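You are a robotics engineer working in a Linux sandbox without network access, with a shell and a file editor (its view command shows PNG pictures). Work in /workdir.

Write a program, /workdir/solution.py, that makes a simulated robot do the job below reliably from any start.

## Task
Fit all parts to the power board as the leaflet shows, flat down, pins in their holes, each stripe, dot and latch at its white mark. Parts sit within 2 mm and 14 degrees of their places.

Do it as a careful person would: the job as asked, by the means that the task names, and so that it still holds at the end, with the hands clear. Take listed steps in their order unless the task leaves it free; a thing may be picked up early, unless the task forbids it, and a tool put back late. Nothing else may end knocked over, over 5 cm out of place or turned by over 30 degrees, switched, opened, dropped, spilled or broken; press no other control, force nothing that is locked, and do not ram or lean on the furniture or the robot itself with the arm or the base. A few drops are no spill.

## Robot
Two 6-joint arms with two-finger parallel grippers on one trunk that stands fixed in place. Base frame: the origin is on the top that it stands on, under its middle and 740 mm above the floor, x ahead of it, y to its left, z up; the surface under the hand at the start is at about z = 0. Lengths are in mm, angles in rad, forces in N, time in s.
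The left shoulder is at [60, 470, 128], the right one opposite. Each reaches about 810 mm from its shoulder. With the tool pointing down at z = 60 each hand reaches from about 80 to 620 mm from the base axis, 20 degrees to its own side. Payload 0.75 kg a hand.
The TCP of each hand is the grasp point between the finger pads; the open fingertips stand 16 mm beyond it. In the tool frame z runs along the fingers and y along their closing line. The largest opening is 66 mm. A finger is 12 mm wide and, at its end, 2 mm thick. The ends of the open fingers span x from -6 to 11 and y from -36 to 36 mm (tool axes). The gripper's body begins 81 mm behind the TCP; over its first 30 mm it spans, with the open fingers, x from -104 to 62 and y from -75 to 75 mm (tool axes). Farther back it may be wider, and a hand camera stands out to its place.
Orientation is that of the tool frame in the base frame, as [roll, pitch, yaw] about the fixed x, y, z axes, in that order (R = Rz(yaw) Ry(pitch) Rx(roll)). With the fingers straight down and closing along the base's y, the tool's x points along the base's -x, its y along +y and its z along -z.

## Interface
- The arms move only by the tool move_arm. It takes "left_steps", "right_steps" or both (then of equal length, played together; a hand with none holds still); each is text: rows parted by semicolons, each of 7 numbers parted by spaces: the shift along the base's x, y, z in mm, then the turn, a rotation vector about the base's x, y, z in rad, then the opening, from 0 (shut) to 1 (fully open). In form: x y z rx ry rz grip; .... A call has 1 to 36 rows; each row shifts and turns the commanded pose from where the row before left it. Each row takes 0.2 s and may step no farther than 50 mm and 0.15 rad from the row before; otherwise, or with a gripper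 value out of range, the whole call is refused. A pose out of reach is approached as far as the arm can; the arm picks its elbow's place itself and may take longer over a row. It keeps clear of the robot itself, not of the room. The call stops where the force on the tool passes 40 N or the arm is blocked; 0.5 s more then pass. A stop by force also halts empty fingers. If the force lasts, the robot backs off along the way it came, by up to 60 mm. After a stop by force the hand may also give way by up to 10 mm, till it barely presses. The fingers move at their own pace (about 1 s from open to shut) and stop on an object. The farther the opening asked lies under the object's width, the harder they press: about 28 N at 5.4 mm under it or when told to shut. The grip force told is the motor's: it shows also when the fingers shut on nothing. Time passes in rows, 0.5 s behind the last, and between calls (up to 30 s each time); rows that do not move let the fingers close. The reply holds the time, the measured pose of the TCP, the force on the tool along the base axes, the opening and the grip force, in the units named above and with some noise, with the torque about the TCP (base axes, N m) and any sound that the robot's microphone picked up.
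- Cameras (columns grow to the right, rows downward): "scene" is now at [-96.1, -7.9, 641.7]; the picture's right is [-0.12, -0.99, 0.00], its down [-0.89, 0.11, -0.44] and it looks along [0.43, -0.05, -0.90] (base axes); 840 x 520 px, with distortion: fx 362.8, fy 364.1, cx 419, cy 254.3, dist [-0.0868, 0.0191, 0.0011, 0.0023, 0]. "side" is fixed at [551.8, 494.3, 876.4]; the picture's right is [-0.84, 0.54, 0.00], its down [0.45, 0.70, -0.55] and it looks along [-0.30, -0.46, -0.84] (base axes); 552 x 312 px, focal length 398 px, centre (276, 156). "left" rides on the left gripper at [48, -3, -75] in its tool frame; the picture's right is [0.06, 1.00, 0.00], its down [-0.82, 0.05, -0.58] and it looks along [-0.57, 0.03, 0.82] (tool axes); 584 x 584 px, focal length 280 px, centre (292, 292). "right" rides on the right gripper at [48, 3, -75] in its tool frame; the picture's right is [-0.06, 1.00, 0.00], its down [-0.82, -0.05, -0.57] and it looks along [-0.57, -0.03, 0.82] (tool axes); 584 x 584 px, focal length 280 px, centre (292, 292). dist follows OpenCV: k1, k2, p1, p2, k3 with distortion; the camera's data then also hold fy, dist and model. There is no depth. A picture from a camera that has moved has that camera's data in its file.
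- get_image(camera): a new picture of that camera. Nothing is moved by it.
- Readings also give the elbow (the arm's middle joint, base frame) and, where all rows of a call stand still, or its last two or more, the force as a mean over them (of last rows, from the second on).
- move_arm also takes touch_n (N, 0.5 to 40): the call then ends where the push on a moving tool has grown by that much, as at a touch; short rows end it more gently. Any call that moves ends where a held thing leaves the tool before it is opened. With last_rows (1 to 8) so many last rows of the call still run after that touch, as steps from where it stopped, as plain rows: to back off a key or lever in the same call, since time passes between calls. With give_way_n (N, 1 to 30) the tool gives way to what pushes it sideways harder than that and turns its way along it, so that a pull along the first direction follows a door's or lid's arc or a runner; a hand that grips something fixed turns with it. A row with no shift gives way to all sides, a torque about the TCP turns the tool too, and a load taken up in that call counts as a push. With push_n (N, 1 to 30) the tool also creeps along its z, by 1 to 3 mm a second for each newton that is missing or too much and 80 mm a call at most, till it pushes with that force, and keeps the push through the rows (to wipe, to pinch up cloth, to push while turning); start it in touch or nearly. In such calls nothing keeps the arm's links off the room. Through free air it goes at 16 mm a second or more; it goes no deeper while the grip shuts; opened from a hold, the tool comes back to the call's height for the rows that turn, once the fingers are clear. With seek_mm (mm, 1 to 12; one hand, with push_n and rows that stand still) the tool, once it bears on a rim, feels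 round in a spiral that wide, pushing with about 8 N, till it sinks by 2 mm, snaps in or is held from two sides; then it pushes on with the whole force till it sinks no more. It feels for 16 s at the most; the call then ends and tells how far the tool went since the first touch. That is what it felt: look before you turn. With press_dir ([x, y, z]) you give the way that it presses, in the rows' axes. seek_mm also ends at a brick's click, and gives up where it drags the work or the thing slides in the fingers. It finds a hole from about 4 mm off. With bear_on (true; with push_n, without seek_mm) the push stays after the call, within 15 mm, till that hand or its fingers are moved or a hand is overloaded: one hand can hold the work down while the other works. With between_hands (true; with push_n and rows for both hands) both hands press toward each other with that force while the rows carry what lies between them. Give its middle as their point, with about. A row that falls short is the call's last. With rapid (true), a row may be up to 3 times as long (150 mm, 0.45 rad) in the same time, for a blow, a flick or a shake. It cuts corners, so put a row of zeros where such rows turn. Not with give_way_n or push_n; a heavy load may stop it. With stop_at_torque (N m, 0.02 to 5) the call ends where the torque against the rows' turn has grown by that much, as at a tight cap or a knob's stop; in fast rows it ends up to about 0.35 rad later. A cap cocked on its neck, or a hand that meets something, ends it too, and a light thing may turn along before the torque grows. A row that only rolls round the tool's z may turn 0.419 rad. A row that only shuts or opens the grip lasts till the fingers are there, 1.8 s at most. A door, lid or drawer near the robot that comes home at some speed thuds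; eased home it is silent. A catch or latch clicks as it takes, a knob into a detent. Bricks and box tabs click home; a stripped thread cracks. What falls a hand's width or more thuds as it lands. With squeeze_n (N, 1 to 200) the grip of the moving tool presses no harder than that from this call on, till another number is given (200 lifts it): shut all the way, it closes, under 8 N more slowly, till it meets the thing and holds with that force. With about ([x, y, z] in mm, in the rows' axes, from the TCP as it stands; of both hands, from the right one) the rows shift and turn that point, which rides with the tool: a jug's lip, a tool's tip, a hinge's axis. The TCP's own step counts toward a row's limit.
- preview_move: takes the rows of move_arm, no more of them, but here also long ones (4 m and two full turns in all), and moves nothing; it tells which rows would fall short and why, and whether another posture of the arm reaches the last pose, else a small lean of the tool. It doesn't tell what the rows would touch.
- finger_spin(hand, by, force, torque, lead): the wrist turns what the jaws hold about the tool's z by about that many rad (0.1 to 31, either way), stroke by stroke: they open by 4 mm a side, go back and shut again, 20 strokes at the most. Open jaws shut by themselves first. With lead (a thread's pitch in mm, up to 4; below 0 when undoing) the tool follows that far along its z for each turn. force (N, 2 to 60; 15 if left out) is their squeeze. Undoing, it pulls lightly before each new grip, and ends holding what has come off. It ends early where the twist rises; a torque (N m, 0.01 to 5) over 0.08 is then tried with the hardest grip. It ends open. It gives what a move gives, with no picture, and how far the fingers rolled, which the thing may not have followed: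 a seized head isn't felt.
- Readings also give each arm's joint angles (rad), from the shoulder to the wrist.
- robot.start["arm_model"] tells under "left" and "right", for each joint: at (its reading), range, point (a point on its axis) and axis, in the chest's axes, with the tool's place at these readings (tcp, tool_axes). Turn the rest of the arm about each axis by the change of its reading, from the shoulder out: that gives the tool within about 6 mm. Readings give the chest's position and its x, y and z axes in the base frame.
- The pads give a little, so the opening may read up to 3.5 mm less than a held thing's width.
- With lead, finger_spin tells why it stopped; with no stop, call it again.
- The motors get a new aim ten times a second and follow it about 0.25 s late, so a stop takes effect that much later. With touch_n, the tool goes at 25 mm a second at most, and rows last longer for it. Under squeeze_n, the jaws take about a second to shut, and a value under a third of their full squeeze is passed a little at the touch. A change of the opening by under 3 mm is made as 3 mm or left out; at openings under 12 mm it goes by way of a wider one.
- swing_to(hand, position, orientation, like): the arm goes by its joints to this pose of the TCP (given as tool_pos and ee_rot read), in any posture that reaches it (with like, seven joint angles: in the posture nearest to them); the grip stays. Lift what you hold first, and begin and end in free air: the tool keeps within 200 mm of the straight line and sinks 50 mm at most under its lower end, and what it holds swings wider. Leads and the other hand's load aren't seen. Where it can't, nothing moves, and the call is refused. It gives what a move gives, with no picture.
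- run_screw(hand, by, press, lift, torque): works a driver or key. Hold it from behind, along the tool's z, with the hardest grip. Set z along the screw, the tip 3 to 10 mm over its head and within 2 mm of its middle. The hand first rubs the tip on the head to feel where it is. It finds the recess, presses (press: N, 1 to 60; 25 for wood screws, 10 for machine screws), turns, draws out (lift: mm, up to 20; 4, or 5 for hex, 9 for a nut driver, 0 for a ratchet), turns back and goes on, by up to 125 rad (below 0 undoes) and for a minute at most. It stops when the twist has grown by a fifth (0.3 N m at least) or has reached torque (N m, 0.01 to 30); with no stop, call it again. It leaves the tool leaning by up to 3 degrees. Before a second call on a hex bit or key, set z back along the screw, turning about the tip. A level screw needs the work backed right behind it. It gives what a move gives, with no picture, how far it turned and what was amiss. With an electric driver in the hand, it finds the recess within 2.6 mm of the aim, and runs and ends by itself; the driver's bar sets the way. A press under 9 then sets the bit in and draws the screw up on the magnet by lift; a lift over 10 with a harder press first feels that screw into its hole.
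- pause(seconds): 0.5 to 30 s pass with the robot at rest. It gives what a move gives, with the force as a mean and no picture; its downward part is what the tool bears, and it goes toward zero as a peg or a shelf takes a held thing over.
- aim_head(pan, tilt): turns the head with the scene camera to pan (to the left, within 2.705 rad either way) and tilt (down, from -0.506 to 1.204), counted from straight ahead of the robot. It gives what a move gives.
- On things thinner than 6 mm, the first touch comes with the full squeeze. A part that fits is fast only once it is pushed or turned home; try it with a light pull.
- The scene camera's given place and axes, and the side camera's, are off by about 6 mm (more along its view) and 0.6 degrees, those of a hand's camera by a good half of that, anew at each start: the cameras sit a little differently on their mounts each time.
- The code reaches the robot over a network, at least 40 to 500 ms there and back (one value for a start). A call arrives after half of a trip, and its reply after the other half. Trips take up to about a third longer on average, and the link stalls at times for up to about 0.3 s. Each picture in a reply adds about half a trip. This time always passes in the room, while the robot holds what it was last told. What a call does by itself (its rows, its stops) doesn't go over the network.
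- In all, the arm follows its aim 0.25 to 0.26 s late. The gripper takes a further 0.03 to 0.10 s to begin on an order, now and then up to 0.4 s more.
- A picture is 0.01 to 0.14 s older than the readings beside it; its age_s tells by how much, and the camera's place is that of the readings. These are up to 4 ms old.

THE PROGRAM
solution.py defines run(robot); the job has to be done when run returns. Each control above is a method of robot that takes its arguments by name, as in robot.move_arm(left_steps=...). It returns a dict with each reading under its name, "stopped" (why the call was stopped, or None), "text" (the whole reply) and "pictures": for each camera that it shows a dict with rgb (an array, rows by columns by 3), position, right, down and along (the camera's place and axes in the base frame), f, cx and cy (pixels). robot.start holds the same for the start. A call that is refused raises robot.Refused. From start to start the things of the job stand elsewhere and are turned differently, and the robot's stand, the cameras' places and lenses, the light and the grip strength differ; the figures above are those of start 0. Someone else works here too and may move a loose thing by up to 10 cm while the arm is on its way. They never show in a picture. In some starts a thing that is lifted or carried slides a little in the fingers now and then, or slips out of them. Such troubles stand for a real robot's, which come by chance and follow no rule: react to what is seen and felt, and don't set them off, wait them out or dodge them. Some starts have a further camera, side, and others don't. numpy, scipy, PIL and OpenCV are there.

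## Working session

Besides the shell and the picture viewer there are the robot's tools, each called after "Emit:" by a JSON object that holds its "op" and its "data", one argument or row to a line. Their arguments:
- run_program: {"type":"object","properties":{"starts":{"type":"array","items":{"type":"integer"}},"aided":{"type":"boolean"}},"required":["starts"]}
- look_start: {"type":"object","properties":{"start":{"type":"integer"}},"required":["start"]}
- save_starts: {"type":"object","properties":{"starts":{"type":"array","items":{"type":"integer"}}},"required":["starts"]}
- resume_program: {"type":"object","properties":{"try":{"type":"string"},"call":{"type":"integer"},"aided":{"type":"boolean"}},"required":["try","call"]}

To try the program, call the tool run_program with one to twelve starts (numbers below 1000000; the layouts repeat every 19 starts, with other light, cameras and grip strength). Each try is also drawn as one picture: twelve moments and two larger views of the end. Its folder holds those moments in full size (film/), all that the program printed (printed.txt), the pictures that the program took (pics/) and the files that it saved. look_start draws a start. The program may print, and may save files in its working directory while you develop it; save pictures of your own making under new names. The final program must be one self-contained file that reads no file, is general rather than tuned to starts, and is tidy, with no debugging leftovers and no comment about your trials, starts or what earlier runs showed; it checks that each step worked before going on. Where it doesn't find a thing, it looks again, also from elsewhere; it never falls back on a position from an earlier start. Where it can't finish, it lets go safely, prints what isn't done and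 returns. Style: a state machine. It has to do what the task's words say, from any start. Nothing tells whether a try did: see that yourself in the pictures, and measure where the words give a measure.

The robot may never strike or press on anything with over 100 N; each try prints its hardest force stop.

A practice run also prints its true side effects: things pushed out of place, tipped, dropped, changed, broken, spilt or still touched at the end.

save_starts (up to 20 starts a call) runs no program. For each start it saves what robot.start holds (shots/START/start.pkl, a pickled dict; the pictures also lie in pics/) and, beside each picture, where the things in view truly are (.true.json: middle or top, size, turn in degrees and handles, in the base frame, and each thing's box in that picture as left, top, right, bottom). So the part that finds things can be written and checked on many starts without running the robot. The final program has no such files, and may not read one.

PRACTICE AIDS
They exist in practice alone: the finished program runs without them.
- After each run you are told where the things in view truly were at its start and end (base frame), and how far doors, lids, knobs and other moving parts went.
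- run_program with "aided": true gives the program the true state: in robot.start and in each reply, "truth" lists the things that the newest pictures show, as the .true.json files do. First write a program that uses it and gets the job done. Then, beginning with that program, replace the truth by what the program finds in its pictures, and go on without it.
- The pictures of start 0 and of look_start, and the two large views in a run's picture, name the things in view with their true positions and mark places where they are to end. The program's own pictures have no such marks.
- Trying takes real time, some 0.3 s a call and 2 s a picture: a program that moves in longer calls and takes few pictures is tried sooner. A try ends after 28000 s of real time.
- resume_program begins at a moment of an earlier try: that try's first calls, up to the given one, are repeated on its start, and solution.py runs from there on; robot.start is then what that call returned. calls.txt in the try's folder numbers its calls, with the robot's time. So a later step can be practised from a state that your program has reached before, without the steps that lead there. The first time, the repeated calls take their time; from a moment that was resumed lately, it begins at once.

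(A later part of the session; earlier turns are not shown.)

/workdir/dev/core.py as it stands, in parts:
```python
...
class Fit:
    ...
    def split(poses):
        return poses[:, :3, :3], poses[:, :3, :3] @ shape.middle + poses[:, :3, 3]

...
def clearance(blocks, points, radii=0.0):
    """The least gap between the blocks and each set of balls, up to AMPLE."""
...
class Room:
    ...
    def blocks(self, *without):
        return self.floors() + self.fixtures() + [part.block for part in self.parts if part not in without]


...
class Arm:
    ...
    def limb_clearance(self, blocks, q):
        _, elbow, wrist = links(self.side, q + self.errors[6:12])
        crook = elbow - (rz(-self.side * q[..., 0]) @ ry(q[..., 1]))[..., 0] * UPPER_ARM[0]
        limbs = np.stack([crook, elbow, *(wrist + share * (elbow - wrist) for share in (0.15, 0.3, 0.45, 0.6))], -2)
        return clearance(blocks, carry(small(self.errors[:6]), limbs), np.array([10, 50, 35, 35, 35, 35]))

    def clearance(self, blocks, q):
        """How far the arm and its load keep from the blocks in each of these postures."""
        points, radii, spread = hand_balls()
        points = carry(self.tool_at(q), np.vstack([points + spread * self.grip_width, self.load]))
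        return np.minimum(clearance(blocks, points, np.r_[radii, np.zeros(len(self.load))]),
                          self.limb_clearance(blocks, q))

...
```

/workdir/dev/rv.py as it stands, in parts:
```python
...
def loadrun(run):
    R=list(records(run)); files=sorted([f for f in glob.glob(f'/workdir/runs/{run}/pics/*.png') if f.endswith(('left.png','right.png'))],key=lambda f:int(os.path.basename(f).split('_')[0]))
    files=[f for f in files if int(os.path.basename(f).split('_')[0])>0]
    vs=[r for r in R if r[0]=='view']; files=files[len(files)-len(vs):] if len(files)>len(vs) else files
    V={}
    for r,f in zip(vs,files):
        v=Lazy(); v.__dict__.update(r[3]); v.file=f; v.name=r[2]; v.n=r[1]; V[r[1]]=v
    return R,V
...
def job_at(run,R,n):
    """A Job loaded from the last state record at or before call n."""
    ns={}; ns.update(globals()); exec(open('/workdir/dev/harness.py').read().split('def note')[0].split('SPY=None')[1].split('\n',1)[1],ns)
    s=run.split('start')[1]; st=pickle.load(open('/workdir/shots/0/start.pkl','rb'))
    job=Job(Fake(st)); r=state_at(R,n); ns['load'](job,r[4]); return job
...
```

```bash
cd /workdir; cat src/30_parts.py | sed -n 95,248p; cat dev/harness.py; cat dev/go.sh dev/lg.sh
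```

```text
        self.bulk = Blocker(solids + [box(x - 0.6, x + 0.6, y - 0.6, y + 0.6, -PIN_LENGTH, 0, 'metal')
                                      for x, y in PINS[kind]])
        self.sample_faces(solids, max(1.0, self.radius / 16))
        self.sample_edges(solids, max(1.0, self.radius / 16))
        self.few = even_pick(self.areas, 200)
        self.sketches = [np.array(column) for column in zip(*map(self.sketch, self.DIRECTIONS))]

    def sample_faces(self, solids, pitch):
        samples = []
        for ring, normal, colour in (face for solid in solids for face in solid.faces()):
            u = unit(ring[1] - ring[0])
            axes = np.array([u, np.cross(normal, u)])
            flat = ((ring - ring[0]) @ axes.T).astype(np.float32)
            low, span = flat.min(0), np.ptp(flat, axis=0)
            if span.min() < 0.3:
                continue
            counts = np.maximum(1, np.round(span / pitch)).astype(int)
            for cell in np.ndindex(*counts):
                at = low + (np.array(cell) + 0.5) * span / counts
                if len(ring) == 4 or cv2.pointPolygonTest(flat, tuple(at), False) > 0:
                    samples.append((ring[0] + at @ axes, normal, np.prod(span / counts), colour))
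        dots, normals, areas, colours = (np.array(column) for column in zip(*samples))
        free = ~self.blocker.inside(dots + 0.05 * normals).any(1)
        self.dots, self.normals, self.areas = dots[free], normals[free], areas[free]
        self.areas *= np.where(colours[free] == 'white', self.stress(self.dots), 1)
        self.colours, self.paint = np.unique(colours[free], return_inverse=True)

    def sample_edges(self, solids, pitch):
        samples = []
        for number, solid in enumerate(solids):
            faces, count = list(solid.faces()), len(solid.low)
            thin = norm(solid.high[0] - solid.low[0]) < 0.3
            for k in range(count):
                lines = [(solid.high[k - 1], solid.high[k], faces[k], faces[-1], False)]
                if not thin:
                    after = faces[(k + 1) % count]
                    lines += [(solid.low[k - 1], solid.low[k], faces[k], faces[-2], False),
                              (solid.low[k], solid.high[k], faces[k], after,
                               solid.smooth and faces[k][2] == after[2])]
                for a, b, one, other, soft in lines:
                    steps = max(1, round(norm(b - a) / pitch))
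                    samples += [(a + (b - a) * (t + 0.5) / steps, (b - a) / steps, one[1], other[1], soft,
                                 one[2] != other[2] or thin, number) for t in range(steps)]
        *columns, owner = (np.array(column) for column in zip(*samples))
        colours = np.array([solid.sides[0] for solid in solids])
        met = self.blocker.inside(columns[0], 0.02) & (owner[:, None] != np.arange(len(solids)))
        seam = (met & (colours[owner, None] == colours)).any(1) & ~columns[5]
        self.edges, self.along, self.one, self.other, self.soft, self.painted = (c[~seam] for c in columns)

    def stress(self, points):
        """A weight that favours the small mark which tells the part's way round."""
        return 1 + 2.0 * (np.linalg.norm(points - self.mark[:3], axis=1) < self.mark[3])

    def seen(self, points, normals, eye):
        """How squarely each point faces the eye; 0 where it is hidden."""
        toward = eye - points
        toward /= np.linalg.norm(toward, axis=1, keepdims=True)
        facing = (toward * normals).sum(1).clip(0)
        front = facing > 0
        facing[front] *= np.isinf(self.blocker.entries(points[front] + 0.15 * normals[front], toward[front]))
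        return facing

    def lines(self, eye):
        """The edge and pin samples that show from the eye: places, directions, weights, which are pins."""
        toward = eye - self.edges
        toward /= np.linalg.norm(toward, axis=1, keepdims=True)
        a, b = (toward * self.one).sum(1) > 0, (toward * self.other).sum(1) > 0
        index = np.flatnonzero((a != b) | (a & ~self.soft))
        lifted = self.edges + 0.12 * (a[:, None] * self.one + b[:, None] * self.other) + 0.2 * toward
        index = index[np.isinf(self.blocker.entries(lifted[index], toward[index]))]
        pins = self.pins[np.isinf(self.blocker.entries(self.pins, eye - self.pins))]
        weight = np.r_[(np.where((a != b) | self.painted, 1, 0.4) * self.stress(self.edges))[index],
                       np.full(len(pins), 3.0)]
        return (np.vstack([self.edges[index], pins]), np.vstack([self.along[index], np.tile(EZ, (len(pins), 1))]),
                weight, np.arange(len(weight)) >= len(index))

    def sketch(self, direction):
        """A few samples that stand for the part's look from a direction."""
        normals, eye = self.normals[self.few], 1e4 * direction
        free = (self.seen(self.dots[self.few], normals, eye) > 0) | (normals @ direction <= 0)
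        points, along, weight, _ = self.lines(eye)
        weight = weight * np.linalg.norm(np.cross(along, direction), axis=1)
        some = even_pick(weight, 80)
        return (free, points[some].T.astype(np.float32), along[some].T.astype(np.float32),
                weight.sum() / len(some))

    def look_alikes(self):
        """Turns about its middle that leave its outline much the same."""
        if self.round:
            turns = [rx(flip) @ rz(spin) for flip in (0, np.pi) for spin in np.arange(12) * np.pi / 6]
        else:
            turns = [R for R in np.round(Rotation.create_group('O').as_matrix())
                     if np.abs(np.abs(R) @ self.size / self.size - 1).max() < 0.45]
        return [pose(R, self.middle - R @ self.middle) for R in turns]


def connector(kind, length, colour):
    x = length / 2
    solids = [box(0.05 - x, x - 0.05, -4.95, 4.95, 0.5, 13.9, colour), box(-2.9, 2.9, 4.95, 7, 7.3, 13.5, colour),
              box(1.25 - x, x - 1.25, -3.75, 3.75, 13.9, 14, 'dark ' + colour)]
    return Shape(kind, solids, ((-x, -5, 0), (x, 5, 14)), mark=(0, 7, 10.4, 3.6), sides=[-EY])


def capacitor(kind, radius, height, colour, stripe):
    sleeve = [stripe if abs(k - 12) <= 2 else colour for k in range(24)]
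    body = drum((0, 0), radius - 0.2, 0.6, height - 0.6, sleeve, ends=('black', colour))
    rim = body.high[9:15, :2]
    solids = [body, drum((0, 0), 0.72 * radius, height - 0.15, height, 'metal'),
              prism([*rim, 0.74 * rim[-1], 0.74 * rim[0]], height - 0.6, height - 0.5, stripe)]
    return Shape(kind, solids, ((-radius, -radius, 0), (radius, radius, height)), is_round=True)


def transformer(kind, size, colour):
    x, y, z = size[0] / 2, size[1] / 2, size[2]
    half = [(0.65 * x, 4.8), (0.65 * x, z - 1.8), (0.65 * x - 1.4, z - 0.4)]
    dot = (-0.33 * x, -0.445 * y)
    solids = [box(-0.84 * x, 0.84 * x, 0.1 - y, y - 0.1, 0, 3.2, 'black'),
              prism(half + [(-a, b) for a, b in half[::-1]], 2.6 - y, y - 2.6, colour, axis=1),
              box(0.1 - x, x - 0.1, -0.41 * y, 0.41 * y, 3.2, 0.83 * z, 'ferrite'),
              box(-x, x, -0.29 * y, 0.29 * y, 3.2, 0.83 * z + 0.1, colour),
              drum(dot, 1.95, z - 0.3, z - 0.2, 'white', count=10)]
    solids += [box(-0.84 * x, 0.84 * x, level - 0.85, level + 0.85, 3.2, 0.67 * z, 'black')
               for level in (0.95 - y, y - 0.95)]
    return Shape(kind, solids, ((-x, -y, 0), (x, y, z)), mark=(*dot, z, 2.3), sides=[EY, -EY])


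@functools.cache
def shapes():
    choke = [box(-10.9, 10.9, -8.4, 8.4, 0, 3.4, 'black'), box(-10.9, 10.9, -1.9, 1.9, 19.4, 21.6, 'ferrite')]
    choke += [box(x - 0.55, x + 0.55, -8.2, 8.2, 3.4, 20, 'black') for x in (-8.5, 0, 8.5)]
    choke += [box(x - 0.9, x + 0.9, -1.9, 1.9, 3.4, 19.4, 'ferrite') for x in (-10, 10)]
    choke += [drum((0, 12), 7.35, x, x + 7.4, 'copper', axis=0, count=12) for x in (-7.95, 0.55)]
    sink = [box(-17, 17, -3.5, -0.2, 0, 32.3, 'aluminium'), box(-7.7, 7.7, -8.3, -3.5, 3.3, 24, 'black'),
            drum((0, 19), 2.8, -8.3, -9.6, 'metal', axis=1, count=10)]
    sink += [box(x - 0.8, x + 0.8, -0.2, 8.6, 0, 32.3, 'aluminium') for x in np.linspace(-16.2, 16.2, 7)]
    relay = [box(-9.3, 9.3, -7.8, 7.8, 0.2, 15.8, 'blue'), box(-9.1, -5.8, -6.3, 6.3, 15.8, 15.9, 'white')]
    kinds = [
        connector('mains connector', 16, 'cream'),
        connector('output connector', 26, 'green'),
        connector('backlight connector', 20, 'red'),
        Shape('drum choke', [drum((0, 0), 6.1, 0.3, 16, 'black')], ((-6.5, -6.5, 0), (6.5, 6.5, 16)),
              is_round=True, two_way=True, poor=1.2),
        Shape('relay', relay, ((-9.5, -8, 0), (9.5, 8, 16))),
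        Shape('line choke', choke, ((-11, -8.5, 0), (11, 8.5, 22)), two_way=True, sides=[EY, -EY]),
        Shape('film capacitor', [box(-12.9, 12.9, -5.4, 5.4, 0.2, 19.9, 'yellow')],
              ((-13, -5.5, 0), (13, 5.5, 20)), two_way=True, sides=[EY, -EY]),
        transformer('large transformer', (32, 30, 26), 'amber'),
        transformer('small transformer', (20, 20, 18), 'teal'),
        capacitor('small capacitor', 6.5, 22, 'leaf', 'gold'),
        capacitor('bulk capacitor', 12.5, 35.5, 'brown', 'grey'),
        Shape('heat sink', sink, ((-17, -3.5, 0), (17, 8.5, 32.3)), sides=[EY], poor=1.1),
    ]
    return {shape.kind: shape for shape in kinds}
import pickle, time, os, glob, traceback
np.set_printoptions(precision=1,suppress=True,linewidth=190)
class Spy:
    def __init__(s,robot): s.r=robot; s.start=robot.start; s.Refused=robot.Refused; s.n=0; s.t=robot.start['time_s']
    def __getattr__(s,name):
        def f(**k):
            s.n+=1; out=getattr(s.r,name)(**k); s.truth=out.get('truth') or getattr(s,'truth0',None); s.truth0=s.truth; s.t=out.get('time_s',s.t)
            if REC and 'left_tool_pos' in out: pickle.dump(('call',s.n,name,k,{a:b for a,b in out.items() if a not in('pictures','text','truth')}),REC)
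            if out.get('stopped') or 'out of reach' in out.get('text',''): note('STOP',str(out.get('stopped'))[:150],'REACH' if 'out of reach' in out['text'] else '')
            return out
        return f
MAXSET=9; SEEN=[]; SPY=None; OUT=None; REC=None; T0=time.time(); STOP_AFTER=int(os.environ.get('STOP_AFTER',99))
def dump(job):
    ix=lambda L,x: None if x not in L else L.index(x)
    return dict(arms=[{k:v for k,v in a.__dict__.items() if k not in('robot','reply')} for a in job.arms],slits=[(b.pose,b.half) for b in job.room.slits],failures=job.room.failures,station=job.room.station,board=job.room.board,
        parts=[dict(p.__dict__,shape=p.shape.kind,place=ix(PLACES,p.place)) for p in job.room.parts],arm=ix(job.arms,job.arm),place=ix(PLACES,job.place),part=ix(job.room.parts,job.part),
        hold=job.hold,step=job.step and dict(job.step.__dict__,arm=job.arms.index(job.step.arm)),bench=job.room.bench,extra={k:getattr(job,k) for k in('origin','misses','dropped','shaken','reviews')},sheet=job.print.sheets[0.5] if not any(SEEN) else None,keys=job.print.keys)
def load(job,d):
    at=lambda L,i: None if i is None else L[i]
    for a,v in zip(job.arms,d['arms']): a.__dict__.update(v)
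    job.room=Room(d['station'],d['board']); job.room.parts=[Part(**dict(p,shape=shapes()[p['shape']],place=at(PLACES,p['place']))) for p in d['parts']]
    job.room.slits=[Block(*b) for b in d['slits']]; job.room.failures=d['failures']
    job.arm,job.place,job.part,job.hold=at(job.arms,d['arm']),at(PLACES,d['place']),at(job.room.parts,d['part']),d['hold']
    job.room.bench=d.get('bench',d['station']); job.__dict__.update(d['extra'] or {})
    job.step=d['step'] and Step(**dict(d['step'],arm=job.arms[d['step']['arm']]))
def note(*a,view=None,arm=None,fit=None,state=None,job=None):
    if SPY is None: return
    if view is not None: pickle.dump(('view',SPY.n,arm,{k:v for k,v in view.__dict__.items() if k!='rgb'}),REC)
    if fit is not None: pickle.dump(('fit',SPY.n,a[0],fit),REC)
    if state is not None:
        a=('==',state.__name__,job.place.label if job.place else '','t=%.0f cpu=%.0f real=%.0f'%(SPY.t,time.process_time(),time.time()-T0))
        if job.room and job.room.parts: pickle.dump(('state',SPY.n,SPY.t,state.__name__,dump(job)),REC); SEEN.append(1)
        if state.__name__=='choose' and sum(bool(p.place) for p in job.room.parts)>=LIMIT: raise SystemExit
        if job.setbacks[job.place]>=MAXSET or time.time()-T0>REAL or os.path.exists('/workdir/STOP'): raise SystemExit
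    if a: print(SPY.n,*[np.array(x) if isinstance(x,list) and x and isinstance(x[0],float) else x for x in a],file=OUT,flush=True)
    REC.flush()
def records(run):
    f=open(f'/workdir/runs/{run}/rec.pkl','rb')
    while True:
        try: yield pickle.load(f)
        except EOFError: return
def run(robot):
    global SPY,OUT,REC
    SPY=Spy(robot); OUT=open('out.txt','w'); REC=open('rec.pkl','wb'); job=Job(SPY)
    if robot.start['time_s']>0:
        r=[r for r in records(RESUME[0]) if r[0]=='state' and r[1]==RESUME[1]][-1]; load(job,r[4]); SPY.n=r[1]; f=next(q for q in records(RESUME[0]) if q[0]=='state')[4]
        if f.get('sheet') is not None: job.print.sheets[0.5],job.print.keys,job.print.letters=f['sheet'],f['keys'],[]
        job.prepare=getattr(job,r[3])
    try: job.run()
    except SystemExit: pass
    except Exception: note('CRASH',traceback.format_exc()); print(traceback.format_exc()[-600:])
    print('fitted',sum(bool(p.place) for p in job.room.parts),'setbacks',sum(job.setbacks.values()),'cpu %.0f'%time.process_time(),'rss %.0f'%(__import__('resource').getrusage(0).ru_maxrss/1024))
#!/bin/bash
# go.sh LIMIT REAL [RUN CALL]
cd /workdir/dev; rm -f /workdir/STOP; (cat harness.py; echo "LIMIT=$1; REAL=$2; RESUME=('$3',${4:-0})"; cat ${5:-/dev/null}) > /workdir/tmp/h.py; python3 build.py /workdir/tmp/h.py
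#!/bin/bash
# lg.sh RUN FROM TO
awk -v a=$2 -v b=$3 '$1>=a && $1<=b' /workdir/runs/$1/out.txt | grep -v -E " (lifted|opened) " | sed -E 's/ +/ /g; s/\[ /[/g; s/np.float64//g; s/array//g; s/ cpu=.*//' | awk '/ hold /{h=$4; next} / slip\? /{h=h">"$4; next} / board /{b=$3; next} / miss /{print $0, "q",h,b; b=""; next} / == /{printf "%s%s ",$3,($3=="examine"?" "$4:""); next} {print}' | cut -c1-170
```

```bash
cd /workdir; cat dev/rv.py; cat tmp/h4.py; ls runs | tail -12; ls runs/022_start37 | head; du -sh runs; df -h /workdir | tail -1
```

```text
"""Helpers to look at a run: views by call number, overlays of fits."""
from data import *
def records(run):
    f=open(f'/workdir/runs/{run}/rec.pkl','rb')
    while True:
        try: yield pickle.load(f)
        except Exception: return
def loadrun(run):
    R=list(records(run)); files=sorted([f for f in glob.glob(f'/workdir/runs/{run}/pics/*.png') if f.endswith(('left.png','right.png'))],key=lambda f:int(os.path.basename(f).split('_')[0]))
    files=[f for f in files if int(os.path.basename(f).split('_')[0])>0]
    vs=[r for r in R if r[0]=='view']; files=files[len(files)-len(vs):] if len(files)>len(vs) else files
    V={}
    for r,f in zip(vs,files):
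        v=Lazy(); v.__dict__.update(r[3]); v.file=f; v.name=r[2]; v.n=r[1]; V[r[1]]=v
    return R,V
class Lazy(View):
    def __init__(s): pass
    def rgb(s): return np.ascontiguousarray(cv2.imread(s.file)[:,:,::-1])
def full(v,scale=1):
    im=np.ascontiguousarray(cv2.resize(v.rgb[::-1,::-1,::-1],None,fx=scale,fy=scale,interpolation=cv2.INTER_AREA if scale<1 else cv2.INTER_CUBIC)); cv2.putText(im,str(v.n),(3,14),0,.5,(0,255,255)); return im
def state_at(R,n):
    return [r for r in R if r[0]=='state' and r[1]<=n][-1]
def job_at(run,R,n):
    """A Job loaded from the last state record at or before call n."""
    ns={}; ns.update(globals()); exec(open('/workdir/dev/harness.py').read().split('def note')[0].split('SPY=None')[1].split('\n',1)[1],ns)
    s=run.split('start')[1]; st=pickle.load(open('/workdir/shots/0/start.pkl','rb'))
    job=Job(Fake(st)); r=state_at(R,n); ns['load'](job,r[4]); return job
if __name__=='__main__':
    # rv.py RUN full n n n | rv.py RUN fit n n n (all views of the fit)
    R,V=loadrun(sys.argv[1]); mode=sys.argv[2]; ns=[int(x) for x in sys.argv[3:]]; ims=[]
    if mode in('full','half'):
        ims=[full(V[max(k for k in V if k<=n)],1 if mode=='full' else .6) for n in ns]; cols=3 if mode=='full' else 4
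    else:
        for r in R:
            if r[0]=='fit' and r[1] in ns:
                kind,T,k=r[3]
                for v in [V[n] for n in sorted(V) if n<=r[1]][-k:]:
                    ims+=[overlay(v,shapes()[kind],T,230,shapes()[kind].radius+9,text=f'{v.n} {r[2][:14]}',lines=l) for l in ((0,1) if mode=='fit' else (1,))]
        cols=6
    mont(ims,'/workdir/tmp/a.png',min(cols,len(ims)),False)
from rv import *
def edges_of(view,shape,T):
    p=view.project(carry(T,shape.hull)); mask=np.zeros(view.rgb.shape[:2],np.uint8)
    cv2.fillConvexPoly(mask,cv2.convexHull(p.round().astype(np.int32)),1); mask=(cv2.dilate(mask,np.ones((7,1),np.uint8))>0)&~finger_mask(view,2)
    return mask
def grad(view):
    im=cv2.GaussianBlur(np.sqrt(view.rgb+10.).astype(np.float32),(0,0),0.8)
    return np.minimum(lengths(cv2.Sobel(im,-1,0,1,ksize=1)),1.0)
out=[]
for run in sys.argv[1:]:
    R,V=loadrun(run); ref=None; st=None
    for r in R:
        if r[0]=='state':
            st=r[3]
            if st=='lift': ref=None
        if r[0]=='fit' and r[2].startswith(' hold'):
            kind,T,k=r[3]; v=V[r[1]]; g=grad(v)
            if ref is None: ref=(g,edges_of(v,shapes()[kind],T)); continue
            m=ref[1]; c=[np.corrcoef(ref[0][m],np.roll(g,d,0)[m])[0,1] for d in range(-12,13)]
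            out.append((run[-2:],r[1],st,kind,c[12],max(c[9],c[15]),int(np.argmax(c))-12,max(c))); del v.__dict__['rgb']
pickle.dump(out,open('/tmp/h4.pkl','wb'))
for kind in sorted({o[3] for o in out}):
    a=np.array([o[4:6] for o in out if o[3]==kind]); print(kind,len(a),'same',np.percentile(a[:,0],(0,5,25,50)).round(2).tolist(),'3px',np.percentile(a[:,1],(50,95,100)).round(2).tolist())
for o in out:
    if abs(o[6])>1 or o[4]<.35: print(*o[:4],'%.2f %.2f %d %.2f'%o[4:])
021_start0
021_start18
021_start4
022_start19
022_start20
022_start21
022_start22
022_start23
022_start24
022_start27
022_start37
023_start27
calls.txt
film
film.png
out.txt
pics
printed.txt
rec.pkl
solution.py
4.1G	runs
/dev/vda        252G  5.9G   76G   8% /
```

```bash
cd /workdir; echo S22; dev/lg.sh 022_start22 60 90; dev/lg.sh 022_start22 530 560; echo; echo S24; dev/lg.sh 022_start24 600 880
```

```text
S22
survey 65 slits [-1. 0.7] 0.32 0.46
65 slits [0.3 -0.1] 0.09 0.45
65 found large transformer [('large t', (3.5), ([434., 44., 26.]))]
65 found relay [('relay', (3.0), ([175., 196., 23.]))]
65 found backlight connector [('backlig', (4.4), ([185., -408., 6.]))]
65 found small transformer [('small t', (4.0), ([434., -67., 22.]))]
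65 found bulk capacitor [('bulk ca', (3.4), ([450., 297., 18.]))]
65 found line choke [('line ch', (3.4), ([300., 247., 26.]))]
65 found heat sink [('heat si', (3.6), ([308., 367., 7.])), ('heat si', (1.4), ([391., -170., 30.]))]
65 found film capacitor [('film ca', (3.8), ([152., 339., 10.])), ('film ca', (3.2), ([338., 263., 19.]))]
65 found output connector [('output ', (3.3), ([309., -330., 5.]))]
65 found mains connector [('mains c', (3.7), ([191., 338., 7.]))]
65 found drum choke [('drum ch', (3.2), ([177., 36., 14.]))]
65 found small capacitor [('small c', (3.5), ([92., -191., 7.])), ('small c', (3.3), ([441., -292., 14.])), ('small c', (3.2), ([361., -284., 24.])), ('small c', (2.3), (
choose examine CN1 68 SETBACK examine no view
recover choose examine CN1 76 examined mains connector q 4.8 last 5.2 tilt 103 [191.2 338.8 7. ] moved [-0.3 0.3 0.4] 7
grasp 76 plan left cost 13.9 rest 0 open 26.9 closing [-1. 0. 0.] tilt 2
78 sight q 5.5 [0.2 -0.3 0. -0.1 -0. 1.2]
80 sight q 5.5 [-0. 0.1 0. -0. -0. 0.2]
82 arrived [-0.1 0.3 0.1] [0.1 0.4 -0.4] dz -0.1 [-0.2 -1.6 5.3]
83 sight q 5.3 [0.2 -0.3 0. -0. -0. -0.3]
84 shut 14.9 of 15.9 33.6
lift carry 86 carry cost 10.4 rest 0 [334. 186. 18.9]
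set_down 88 miss [0.2 -1.5 38.6 0. 0.6 0. ] [-4.2 7. 0.1] q 4.6 
90 miss [-0.6 -0.5 13.2 -0.3 -0.5 0.2] [1.5 -1.1 4.3] q 4.6 
530 miss [-0.2 -0. 2.5 0.4 0.1 0.1] [2.1 -1.9 3.9] q 3.3 30
532 miss [-0.1 -0.6 -1.1 0.4 2.2 0.2] [-5.4 7.7 9. ] q 3.3 26
532 in after 1
check 540 CHECK CX1 q 3.5 tight 3.5 [0.6 -0.6 0.1 0. -0. 0.1] [0.2 -0.6 -0.2 -2.7 1. -179. ]
choose examine CX2 540 SETBACK examine no view
recover choose examine CX2 547 examined film capacitor q 3.6 last 3.5 tilt 90 [151.1 340.2 10.3] moved [-0.5 1.2 0.3] 2
grasp 547 plan left cost 12.0 rest 0 open 37.3 closing [0.1 0.1 1. ] tilt 31
549 sight q 3.8 [-0.1 -0.2 0. 0. -0. -0.3]
551 sight q 3.8 [-0. -0.1 0. -0. 0. 0.1]
553 arrived [0.3 0.4 -0.3] [0.2 0.3 0.1] dz 0.4 [0.4 -2.3 3.6]
554 sight q 3.8 [0.1 0.1 0. -0. -0. 0.1]
555 shut 19.2 of 23.9 32.8
lift carry 557 carry cost 9.9 rest 0 [330. 196. 26.9]
set_down 559 miss [0.5 1.4 39.6 -0.1 -1.7 -0.1] [-9.4 6.8 -0.6] q 2.2>2.1 

S24
set_down 601 miss [0.4 0.3 40.8 -0.2 -0.7 0.2] [5.1 -5.3 -2.6] q 4.3 
603 miss [1. -0. 10. -0.1 0. -0.4] [0.8 -1.3 1.5] q 4.3 
605 down [1.1 0. 0.5 -0.2 -0.2 -0.6] [0.8 -2.1 4.3]
choose examine L1 615 examined line choke q 4.0 last 3.7 tilt 0 [279.4 225.4 29.8] moved [0.3 0.3 0.3] 0
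grasp 615 plan left cost 0.0 final open 27.8 closing [-0. -1. 0.] tilt 0
617 sight q 4.4 [0.2 0.1 0. -0.1 0.1 -0.3]
619 sight q 4.3 [-0. -0.2 0. 0. 0.1 -0.1]
621 arrived [0.8 0. -0.6] [0.1 0. -0.6] dz 0.6 [1.2 -1.9 3.8]
622 sight q 4.1 [0.1 0.1 0. 0. 0.1 0.2]
623 shut 15.5 of 16.8 33.3
draw_out 624 draw 9.9 [-0.8 0.6 -5.9] 15.5
lift carry 626 carry cost 0.0 final [401.9 59.1 24. ]
insert 628 miss [-0.6 1.3 37.1 -1.6 -0. 0.3] [-7.1 9.5 -2.4] q 2.9 35
630 miss [-0.1 -1.2 17.4 -0.1 0.2 0.2] [-6.7 9.5 -0.8] q 3.0 29
632 miss [1.5 -1.8 10.9 -0.8 -0.2 0.2] [2.6 -2.9 2.4] q 2.5 26
634 miss [0.3 0.1 1.1 -0.7 -0.2 0.2] [3.5 -3.8 2.3] q 2.6 21
634 in after 0
check 642 CHECK L1 q 3.9 tight 3.9 [0.6 -0.5 0.1 0. 0. -0.2] [0.5 -0.5 0.9 -0.5 0.3 -0.3]
choose examine CX1 649 examined film capacitor q 2.4 last 2.3 tilt 91 [231.2 -42.8 13.6] moved [0.5 -0.1 0.1] 2
grasp 649 plan right cost 6.0 rest 1 open 36.8 closing [-1. 0. 0.] tilt 41
651 sight q -0.6 [-0.1 0.2 0. 0. 0.1 -0.2]
651 SETBACK grasp it is not where it was
recover choose examine CX1 658 examined film capacitor q 1.5 last 2.0 tilt 97 [226.4 -43.1 6.7] moved [-4.8 -0.3 -6.9] 165
search 664 found film capacitor [('film ca', (3.3), ([369., 275., 9.]))]
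choose examine CX1 671 examined film capacitor q 2.6 last 3.1 tilt 0 [356.8 248.9 23.6] moved [0.3 -0.3 -0.1] 1
grasp 671 plan left cost 0.0 final open 36.8 closing [-1. 0. 0.] tilt 0
673 sight q 3.6 [0.1 -0.2 -0. -0.2 -0. 0.1]
675 sight q 3.6 [-0. -0.2 -0. -0.2 -0. 0.1]
677 arrived [0.4 0.1 0.8] [0.3 0.6 -0.4] dz -0.8 [1.2 -0.3 3.2]
678 sight q 3.6 [-0.1 0.1 -0. -0.2 -0. -0.2]
679 shut 24.8 of 25.8 33.1
draw_out 680 draw 10.0 [-1. -0.4 -5.9] 24.8
lift carry 682 carry cost 0.0 final [353.6 59. 24. ]
insert 684 miss [-2.8 1.8 38.6 -0.2 0.5 -0.2] [-6.6 10. -1. ] q 3.2 48
686 miss [0.2 -0.4 16. -0. -0.1 -0.1] [1. -1.7 3.3] q 3.3 30
688 miss [-0.4 0.1 6.6 0.1 0.6 -0.2] [1.3 -2.3 3.3] q 3.2>3.3 27
690 miss [0.2 0.4 2.3 0.3 0.6 -0.2] [0.8 -0.8 2.4] q 3.1>3.1 26
692 miss [0.4 -0.1 1. 0. -1.2 -0.1] [-5. 6.6 8.6] q 3.4 25
692 in after 1
check 700 CHECK CX1 q 3.6 tight 3.6 [0.3 -0.5 -0. -0. -0. -0.3] [0.4 -0.9 -0.7 -1.9 -0.1 -0.4]
choose examine CX2 706 examined film capacitor q -3.2 last -3.3 tilt 111 [387.3 281.4 -4.9] moved [18.4 6.5 -13.6] 124
search 712 found film capacitor [('film ca', (1.1), ([414., 37., 40.]))]
choose examine CX2 718 examined film capacitor q -1.2 last -1.1 tilt 89 [401.7 58.7 33.9] moved [-12.4 21.7 -6.4] 77
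search 724 found film capacitor []
resurvey 753 station moved [-1. 0. 0.]
survey 755 slits [-0.1 0.2] 0.15 0.44
755 slits [0.1 -0.2] -0.06 0.55
755 found film capacitor []
755 found heat sink [('heat si', (2.0), ([468., -111., 19.]))]
choose search resurvey 784 station moved [0. 0. 0.]
survey 786 slits [-0. 0.2] 0.20 0.45
786 slits [0.2 -0.2] -0.04 0.53
786 found film capacitor [('film ca', (1.2), ([225., -46., 3.]))]
786 found heat sink [('heat si', (2.4), ([467., -111., 20.]))]
786 found small capacitor [('small c', (3.3), ([483., -202., 17.])), ('small c', (2.8), ([400., -324., 24.]))]
choose examine CX2 792 examined film capacitor q 1.8 last 1.2 tilt 91 [231.1 -42.9 14.2] moved [6. 3. 10.9] 129
grasp 793 plan right cost 5.7 rest 1 open 36.8 closing [-1. 0. 0.] tilt 41
795 sight q -0.6 [0. 0.1 -0. 0. 0. 0.2]
795 SETBACK grasp it is not where it was
recover choose examine CX2 802 examined film capacitor q 2.4 last 2.9 tilt 91 [231.2 -42.7 13.6] moved [0.2 0.2 -0.6] 1
grasp 802 plan right cost 6.0 rest 1 open 36.8 closing [-1. 0. 0.] tilt 41
804 sight q -0.6 [-0.1 -0.1 0. 0. 0. -0.1]
804 SETBACK grasp it is not where it was
recover choose examine CX2 811 examined film capacitor q 0.8 last 1.9 tilt 91 [231. -42.7 13.5] moved [-0.2 -0.1 -0. ] 1
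search 817 found film capacitor []
resurvey 846 station moved [0. 0. 0.]
survey 848 slits [-0. 0.1] 0.20 0.42
848 slits [0.2 -0.2] 0.00 0.50
848 found film capacitor [('film ca', (2.8), ([487., 148., 30.]))]
848 found large transformer [('large t', (2.6), ([447., 319., 7.]))]
848 found small transformer [('small t', (3.9), ([357., 141., 23.]))]
848 found bulk capacitor [('bulk ca', (3.3), ([497., 285., 19.]))]
848 found heat sink [('heat si', (2.8), ([468., -111., 20.]))]
848 found small capacitor [('small c', (3.8), ([155., -275., 6.])), ('small c', (3.5), ([526., -317., 6.])), ('small c', (2.9), ([484., -202., 16.])), ('small c', (2.8), 
choose examine CX2 854 examined film capacitor q 3.1 last 2.8 tilt 93 [485.4 145.2 32.1] moved [-1.6 -3.2 2. ] 94
grasp 854 plan left cost 4.7 rest 1 open 36.8 closing [-1. 0. 0.] tilt 50
856 sight q 1.8 [0.7 -0. 0. 0. -0. 0. ]
858 sight q 1.5 [0.2 -0.2 0. 0. -0. -0.1]
860 arrived [0.9 0. 0.4] [0.1 0.3 0.1] dz -0.9 [1.9 0.1 2.8]
861 sight q 1.0 [-0.1 -0.1 0. 0. 0. 0.5]
862 shut 29.5 of 25.8 33.0
lift carry 864 carry cost 3.7 rest 1 [441.8 251.9 14. ]
865 STOP stopped in row 3 (left hand): the arm was blocked; the commanded pose is now the measured one 
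865 SETBACK carry stopped in row 3 (left hand): the arm was blocked; the commanded pose is now the measured one
```

```bash
cd /workdir/dev; export PYTHONPATH=.:$PYTHONPATH; python3 rv.py 022_start24 half 645 647 649 651 795 804 854 856 858 861 864; grep -m1 -A14 "found large" ../runs/022_start24/out.txt | sed -E 's/np.float64//g; s/array//g; s/ +/ /g' | cut -c1-200
```

```text
65 found large transformer [('large t', (3.6), ([484., 150., 28.]))]
65 found relay [('relay', (3.4), ([204., 309., 8.]))]
65 found backlight connector [('backlig', (4.1), ([ 197., -356., 7.]))]
65 found small transformer [('small t', (3.9), ([357., 141., 23.]))]
65 found bulk capacitor [('bulk ca', (3.3), ([496., 284., 19.]))]
65 found line choke [('line ch', (3.2), ([355., 304., 11.]))]
65 found heat sink [('heat si', (4.1), ([446., 322., 12.])), ('heat si', (2.3), ([ 466., -112., 20.]))]
65 found film capacitor [('film ca', (2.9), ([356., 249., 24.])), ('film ca', (1.2), ([231., -43., 14.]))]
65 found output connector [('output ', (3.6), ([ 493., -271., 15.]))]
65 found mains connector [('mains c', (3.7), ([223., 184., 13.]))]
65 found drum choke [('drum ch', (3.6), ([ 238., -183., 14.]))]
65 found small capacitor [('small c', (3.8), ([ 526., -317., 6.])), ('small c', (3.5), ([ 155., -275., 6.])), ('small c', (3.0), ([ 400., -324., 24.])), ('small c', (2.9), ([ 482., -203., 17.]))]
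65 == choose t=88 cpu=44 real=245
65 == examine CN1 t=88 cpu=44 real=245
72 examined mains connector q 4.2 last 4.1 tilt 89 [223.1 183.8 13.3] moved [-0.2 -0. 0.1] 178
```

View /workdir/tmp/a.png

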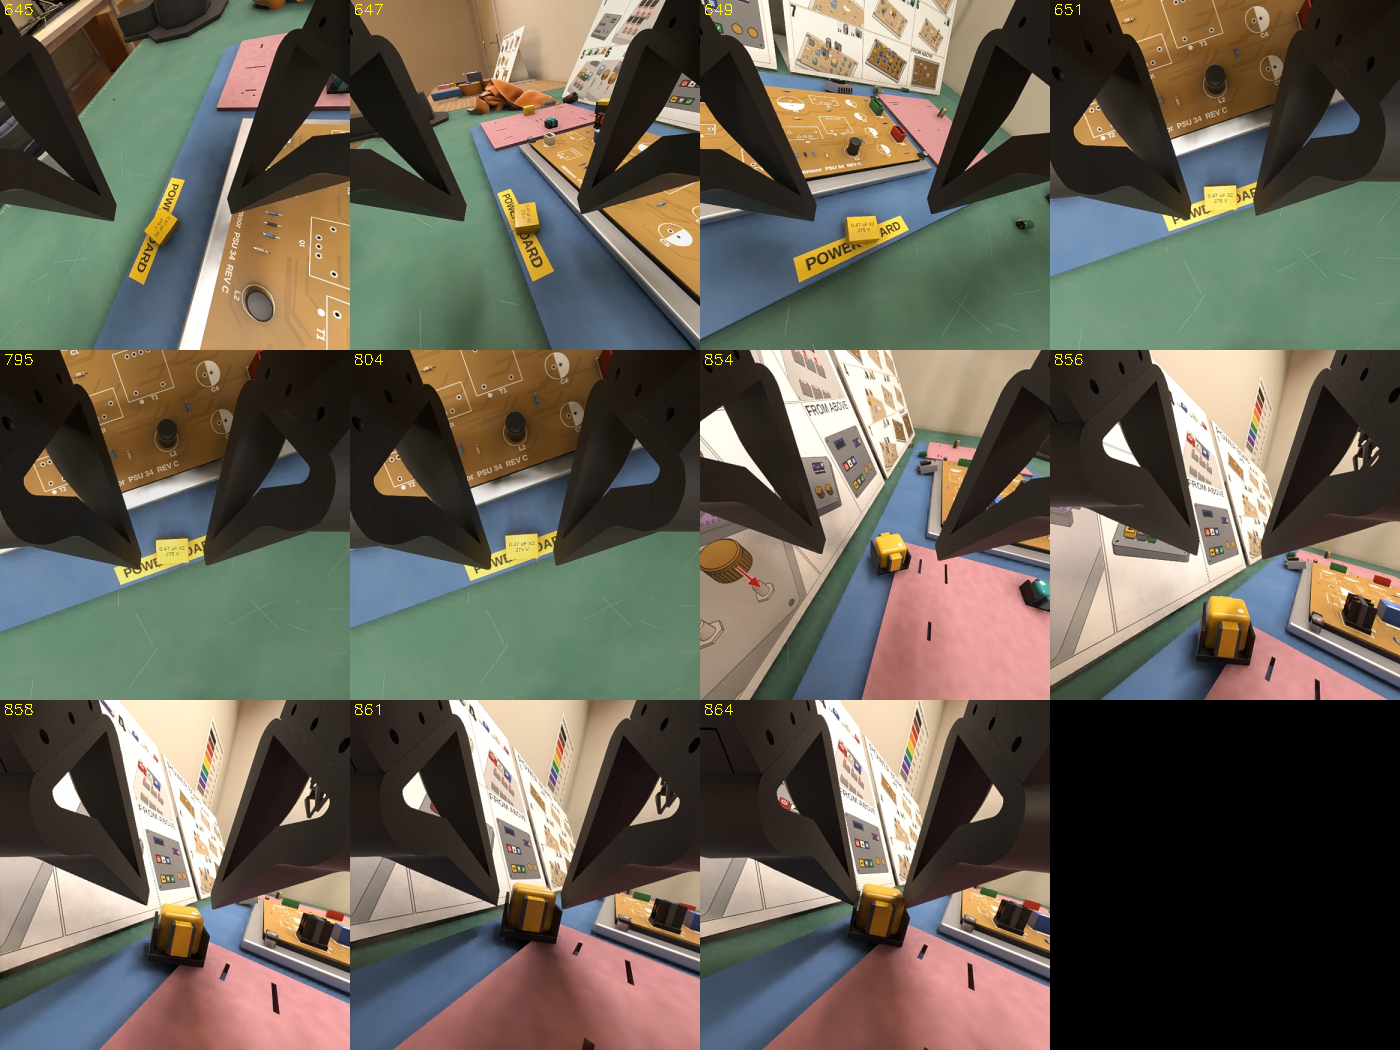

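```bash
cd /workdir/dev; export PYTHONPATH=.:$PYTHONPATH; cat > ../tmp/q1.py <<'E'
from rv import *
R,V=loadrun('022_start24')
job=job_at('022_start24',R,864); arm=job.arm
for r in R:
    if r[0]=='call' and 860<=r[1]<=868:
        print(r[1],r[2],{k:(v[:150] if isinstance(v,str) else v) for k,v in r[3].items()},r[4]['left_tool_pos'],r[4]['left_wrist_force'],r[4]['left_joint angles'],r[4]['left_elbow'])
        q=np.delete(r[4]['left_joint angles'],2)
        print('   ',[ (i,round(float(arm.clearance([b],q)),1)) for i,b in enumerate(job.room.blocks(job.part)) if arm.clearance([b],q)<15], arm.limb_clearance(job.room.blocks(),q))
print(job.room.bench[:3,3],job.room.station[:3,3])
E
python3 ../tmp/q1.py; cd ..; echo S23; dev/lg.sh 022_start23 765 830; tail -5 runs/022_start24/out.txt; grep -i -E "moved|pushed|true" runs/022_start24/printed.txt | head
```

```text
860 move_arm {'left_steps': '-0.803 0.033 -2.943 0.000000 0.000000 0.000000 0.5576; -0.803 0.033 -2.943 0.000000 0.000000 0.000000 0.5576'} [480.6, 157.9, 43.2] [1.9, 0.1, 2.8] [0.428, 0.449, 0.0, 1.845, 1.302, 0.604, -1.702] [226.9, 394.0, 372.9]
    [(1, 15.0), (3, 13.3)] 15.0
862 move_arm {'left_steps': '0.000 0.000 0.000 0.000000 0.000000 0.000000 0.0000'} [479.8, 156.8, 42.5] [-0.3, 2.4, 5.5] [0.431, 0.449, 0.0, 1.845, 1.304, 0.602, -1.705] [226.9, 392.9, 373.1]
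    [(3, 13.4)] 15.0
863 move_arm {'left_steps': '1.924 -1.357 8.183 -0.008262 -0.013531 -0.001769 0.0000; 1.801 -1.298 8.232 -0.008221 -0.013538 -0.001799 0.0000; 1.677 -1.238 8.278 -0.008180 -0.0135'} [475.5, 160.2, 46.4] [12.9, -8.4, -24.8] [0.433, 0.433, 0.0, 1.822, 1.15, 0.628, -1.534] [223.0, 395.1, 375.0]
    [] 15.0
865 move_arm {'left_steps': '-0.786 -0.760 31.327 -0.004488 0.000732 -0.002924 0.0000; -1.945 1.762 30.436 0.004248 0.000536 0.004203 0.0000; -0.569 -0.619 -20.034 0.016568 0.0355'} [470.4, 162.2, 47.2] [0.3, 1.9, -2.6] [0.433, 0.435, 0.0, 1.784, 1.004, 0.688, -1.386] [224.0, 393.9, 375.2]
    [(3, 12.7)] 15.0
[363. -40.   0.] [362. -40.   0.]
S23
771 examined small capacitor q 3.5 last 3.6 tilt 88 [516.5 42.9 5.5] moved [0.5 -0.2 0. ] 4
grasp 771 plan left cost 18.0 rest 0 open 32.9 closing [-0. 0.3 -1. ] tilt 26
773 sight q 3.7 [-0.1 0.8 -0. -2.3 -4.2 -1.2]
775 sight q 3.6 [-0.5 -0.4 0. 3. 5.3 -0.5]
777 arrived [5.5 0.9 -10. ] [-4.2 -6.8 0.4] dz 11.4 [3.5 -3.5 1.8]
778 sight q 3.5 [0.3 0.1 -0. 0.6 1.1 1.8]
778 SETBACK grasp the fingers did not get down
recover choose examine C3 786 examined small capacitor q 3.5 last 3.4 tilt 95 [516.4 43.3 6.6] moved [0.2 -0.2 1.1] 13
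grasp 786 plan left cost 17.8 rest 0 open 35.7 closing [-0.1 0.3 -0.9] tilt 31
788 sight q 3.6 [0.2 0.2 -0. -0.9 -1.7 -0.5]
790 sight q 3.6 [-0.4 -0.2 0. 0.2 0.3 0.2]
792 arrived [-0.1 0.5 -0. ] [0.5 0.3 -0.1] dz 0.1 [-7. 7.3 1.6]
793 sight q 3.6 [0.1 -0.1 0. 3.4 6. -1.5]
794 shut 0.0 of 26.0 18.2
794 SETBACK grasp the fingers shut on nothing
recover search 802 found small capacitor [('small c', (3.3), ([521., 31., 6.]))]
choose examine C3 808 examined small capacitor q 3.3 last 2.9 tilt 91 [521.9 30. 5. ] moved [1. -0.7 -0.8] 55
grasp 808 plan left cost 13.5 rest 0 open 36.2 closing [0. -0. 1.] tilt 35
810 sight q 4.0 [0.2 0.4 0. 0.1 -8.2 0.3]
812 sight q 3.6 [-1. -0.2 -0. 0. 2.1 -0.8]
814 arrived [-5.3 1.2 -4.9] [-0.4 -3. -0.1] dz 7.2 [6.8 -10.5 0. ]
815 sight q 3.6 [2. -0.2 0.1 0.1 3.9 -1.2]
815 SETBACK grasp the fingers did not get down
recover choose examine C3 823 examined small capacitor q 3.7 last 3.5 tilt 91 [521.3 30.1 5.7] moved [-2.2 0.1 0.6] 56
grasp 823 plan left cost 13.4 rest 0 open 36.5 closing [0. -0. -1.] tilt 28
825 sight q 3.4 [-0.2 -0.2 0. -0. 6.1 -2.2]
827 sight q 3.5 [-0.8 0.6 0. 0.2 7.3 -2.2]
829 arrived [-0.8 -2. 1.1] [-0.5 -7.2 2.2] dz -1.4 [1.5 -2.5 2.8]
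830 sight q 3.7 [0.2 0. -0. -0.1 -1. -0. ]
864   slip? q 1.1 [-0.7 -0.6  2.9 -1.  -2.6  1.1]
864 == carry CX2 t=1373 cpu=156 real=1952
864 carry cost 3.7 rest 1 [441.8 251.9  14. ]
865 STOP stopped in row 3 (left hand): the arm was blocked; the commanded pose is now the measured one 
865 SETBACK carry stopped in row 3 (left hand): the arm was blocked; the commanded pose is now the measured one
```

```bash
cd /workdir/dev; export PYTHONPATH=.:$PYTHONPATH; cat > ../tmp/q1.py <<'E'
from rv import *
run=sys.argv[1]; a,b=int(sys.argv[2]),int(sys.argv[3])
R,V=loadrun(run)
job=job_at(run,R,a+1); 
for r in R:
    if r[0]=='call' and a<=r[1]<=b:
        n=[k for k in r[3] if k.endswith('_steps')]; n=n[0][:-6] if n else job.arm.name; arm=job.arms[n=='right']
        rows=np.array([[float(x) for x in row.split()] for row in r[3].get(n+'_steps','0 0 0 0 0 0 0').split(';')])
        q=np.delete(r[4][n+'_joint angles'],2); arm.grip=arm.opening=r[4][n+'_opening']
        print(r[1],r[2],len(rows),rows[:,:3].sum(0).round(1),(rows[:,3:6].sum(0)*57).round(1),'->',r[4][n+'_tool_pos'],r[4][n+'_wrist_force'],r[4][n+'_torque'],q.round(3).tolist(),
          [ (i,round(float(arm.clearance([b],q)),1)) for i,b in enumerate(job.room.blocks(job.part)) if arm.clearance([b],q)<10])
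E
python3 ../tmp/q1.py 022_start23 772 779;  python3 ../tmp/q1.py 022_start23 787 794; python3 ../tmp/q1.py 022_start23 809 816; python3 rv.py 022_start23 half 773 775 778 790 793 812 815 830
```

```text
772 move_arm 4 [ 29.8  15.2 -31.9] [-10.1   9.   19.4] -> [510.5, 33.8, 67.5] [-8.3, 8.4, -0.6] [-0.11, -0.1, -0.08] [0.84, 0.744, 1.051, -0.283, 0.911, -2.433] []
774 move_arm 6 [-5.6 -5.3 -3.7] [-3.9 -5.6 -2.3] -> [505.6, 31.0, 41.7] [8.9, -8.4, -2.3] [0.11, 0.1, 0.1] [0.852, 0.721, 1.211, -0.368, 0.702, -2.342] []
776 move_arm 3 [ 2.3  0.5 -9.1] [0. 0. 0.] -> [507.0, 29.8, 42.4] [5.6, -6.7, 0.2] [0.15, 0.14, 0.11] [0.85, 0.717, 1.222, -0.37, 0.675, -2.347] []
777 move_arm 5 [ -3.1  -1.5 -15.8] [0. 0. 0.] -> [506.1, 29.5, 37.1] [3.5, -3.5, 1.8] [0.18, 0.16, 0.12] [0.852, 0.717, 1.244, -0.394, 0.642, -2.313] [(5, 8.0)]
779 pause 1 [0. 0. 0.] [0. 0. 0.] -> [505.5, 29.7, 36.5] [3.3, -2.7, 2.1] [0.1, 0.11, 0.1] [0.852, 0.717, 1.246, -0.394, 0.641, -2.313] [(5, 7.9), (21, 9.9)]
787 move_arm 21 [ 20.8 -19.1 -24.1] [  76.5  -51.  -126.5] -> [507.5, 36.0, 67.7] [-6.9, 8.3, 0.0] [-0.07, -0.04, 0.03] [0.84, 0.679, 1.196, -0.325, 0.749, -2.302] []
789 move_arm 5 [ -2.9  -1.6 -31.7] [-1.3 -1.1 -0.4] -> [505.8, 34.3, 41.3] [1.9, -1.0, 2.7] [0.13, 0.19, 0.11] [0.845, 0.698, 1.265, -0.379, 0.635, -2.243] []
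791 move_arm 3 [ 3.  -6.3 -8.4] [0. 0. 0.] -> [504.9, 30.3, 26.9] [-6.5, 7.4, 2.2] [0.12, 0.16, 0.11] [0.85, 0.733, 1.248, -0.384, 0.632, -2.232] [(0, 3.9), (1, 3.1), (5, 3.8), (21, 2.6)]
792 move_arm 1 [ 2.   0.8 -0.7] [0. 0. 0.] -> [505.8, 29.4, 26.9] [-7.0, 7.3, 1.6] [0.15, 0.04, 0.01] [0.85, 0.737, 1.243, -0.384, 0.632, -2.234] [(0, 3.3), (1, 3.2), (5, 2.9), (21, 1.8)]
794 move_arm 1 [0. 0. 0.] [0. 0. 0.] -> [506.9, 28.6, 27.9] [-6.2, 6.7, 3.7] [0.09, 0.09, 0.03] [0.85, 0.737, 1.241, -0.387, 0.628, -2.232] [(0, 7.3), (1, 4.7), (5, 7.1), (21, 2.4)]
809 move_arm 19 [ -2.8 -17.2 -51.9] [ 65.8 -36.3 -94.3] -> [510.8, 11.7, 62.2] [0.9, -2.2, 2.9] [0.13, 0.14, 0.12] [0.946, 0.86, 0.904, -0.606, 1.025, 1.182] []
811 move_arm 5 [-1.  -7.1  7.8] [-2.4 -9.4 -0.9] -> [509.5, 7.9, 41.1] [7.8, -11.4, -1.7] [0.12, 0.06, 0.1] [0.977, 0.855, 1.054, -0.838, 0.88, 1.398] [(25, 3.9)]
813 move_arm 3 [  1.9   3.8 -10.7] [0. 0. 0.] -> [508.3, 9.1, 35.1] [6.9, -10.5, -2.6] [0.11, 0.12, 0.2] [0.977, 0.852, 1.084, -0.859, 0.853, 1.424] [(1, 8.3), (5, 9.0), (25, 2.8)]
814 move_arm 3 [ 0.3  0.8 -9.6] [0. 0. 0.] -> [509.6, 10.7, 32.1] [6.8, -10.5, 0.0] [0.17, 0.4, 0.19] [0.974, 0.85, 1.101, -0.878, 0.834, 1.45] [(0, 9.2), (1, 6.4), (4, 7.1), (5, 6.4), (25, 4.3)]
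816 pause 1 [0. 0. 0.] [0. 0. 0.] -> [509.6, 10.8, 32.2] [5.8, -8.9, -1.1] [0.14, 0.19, 0.2] [0.974, 0.85, 1.103, -0.88, 0.834, 1.452] [(0, 8.7), (1, 6.0), (4, 6.6), (5, 6.3), (25, 4.2)]
```

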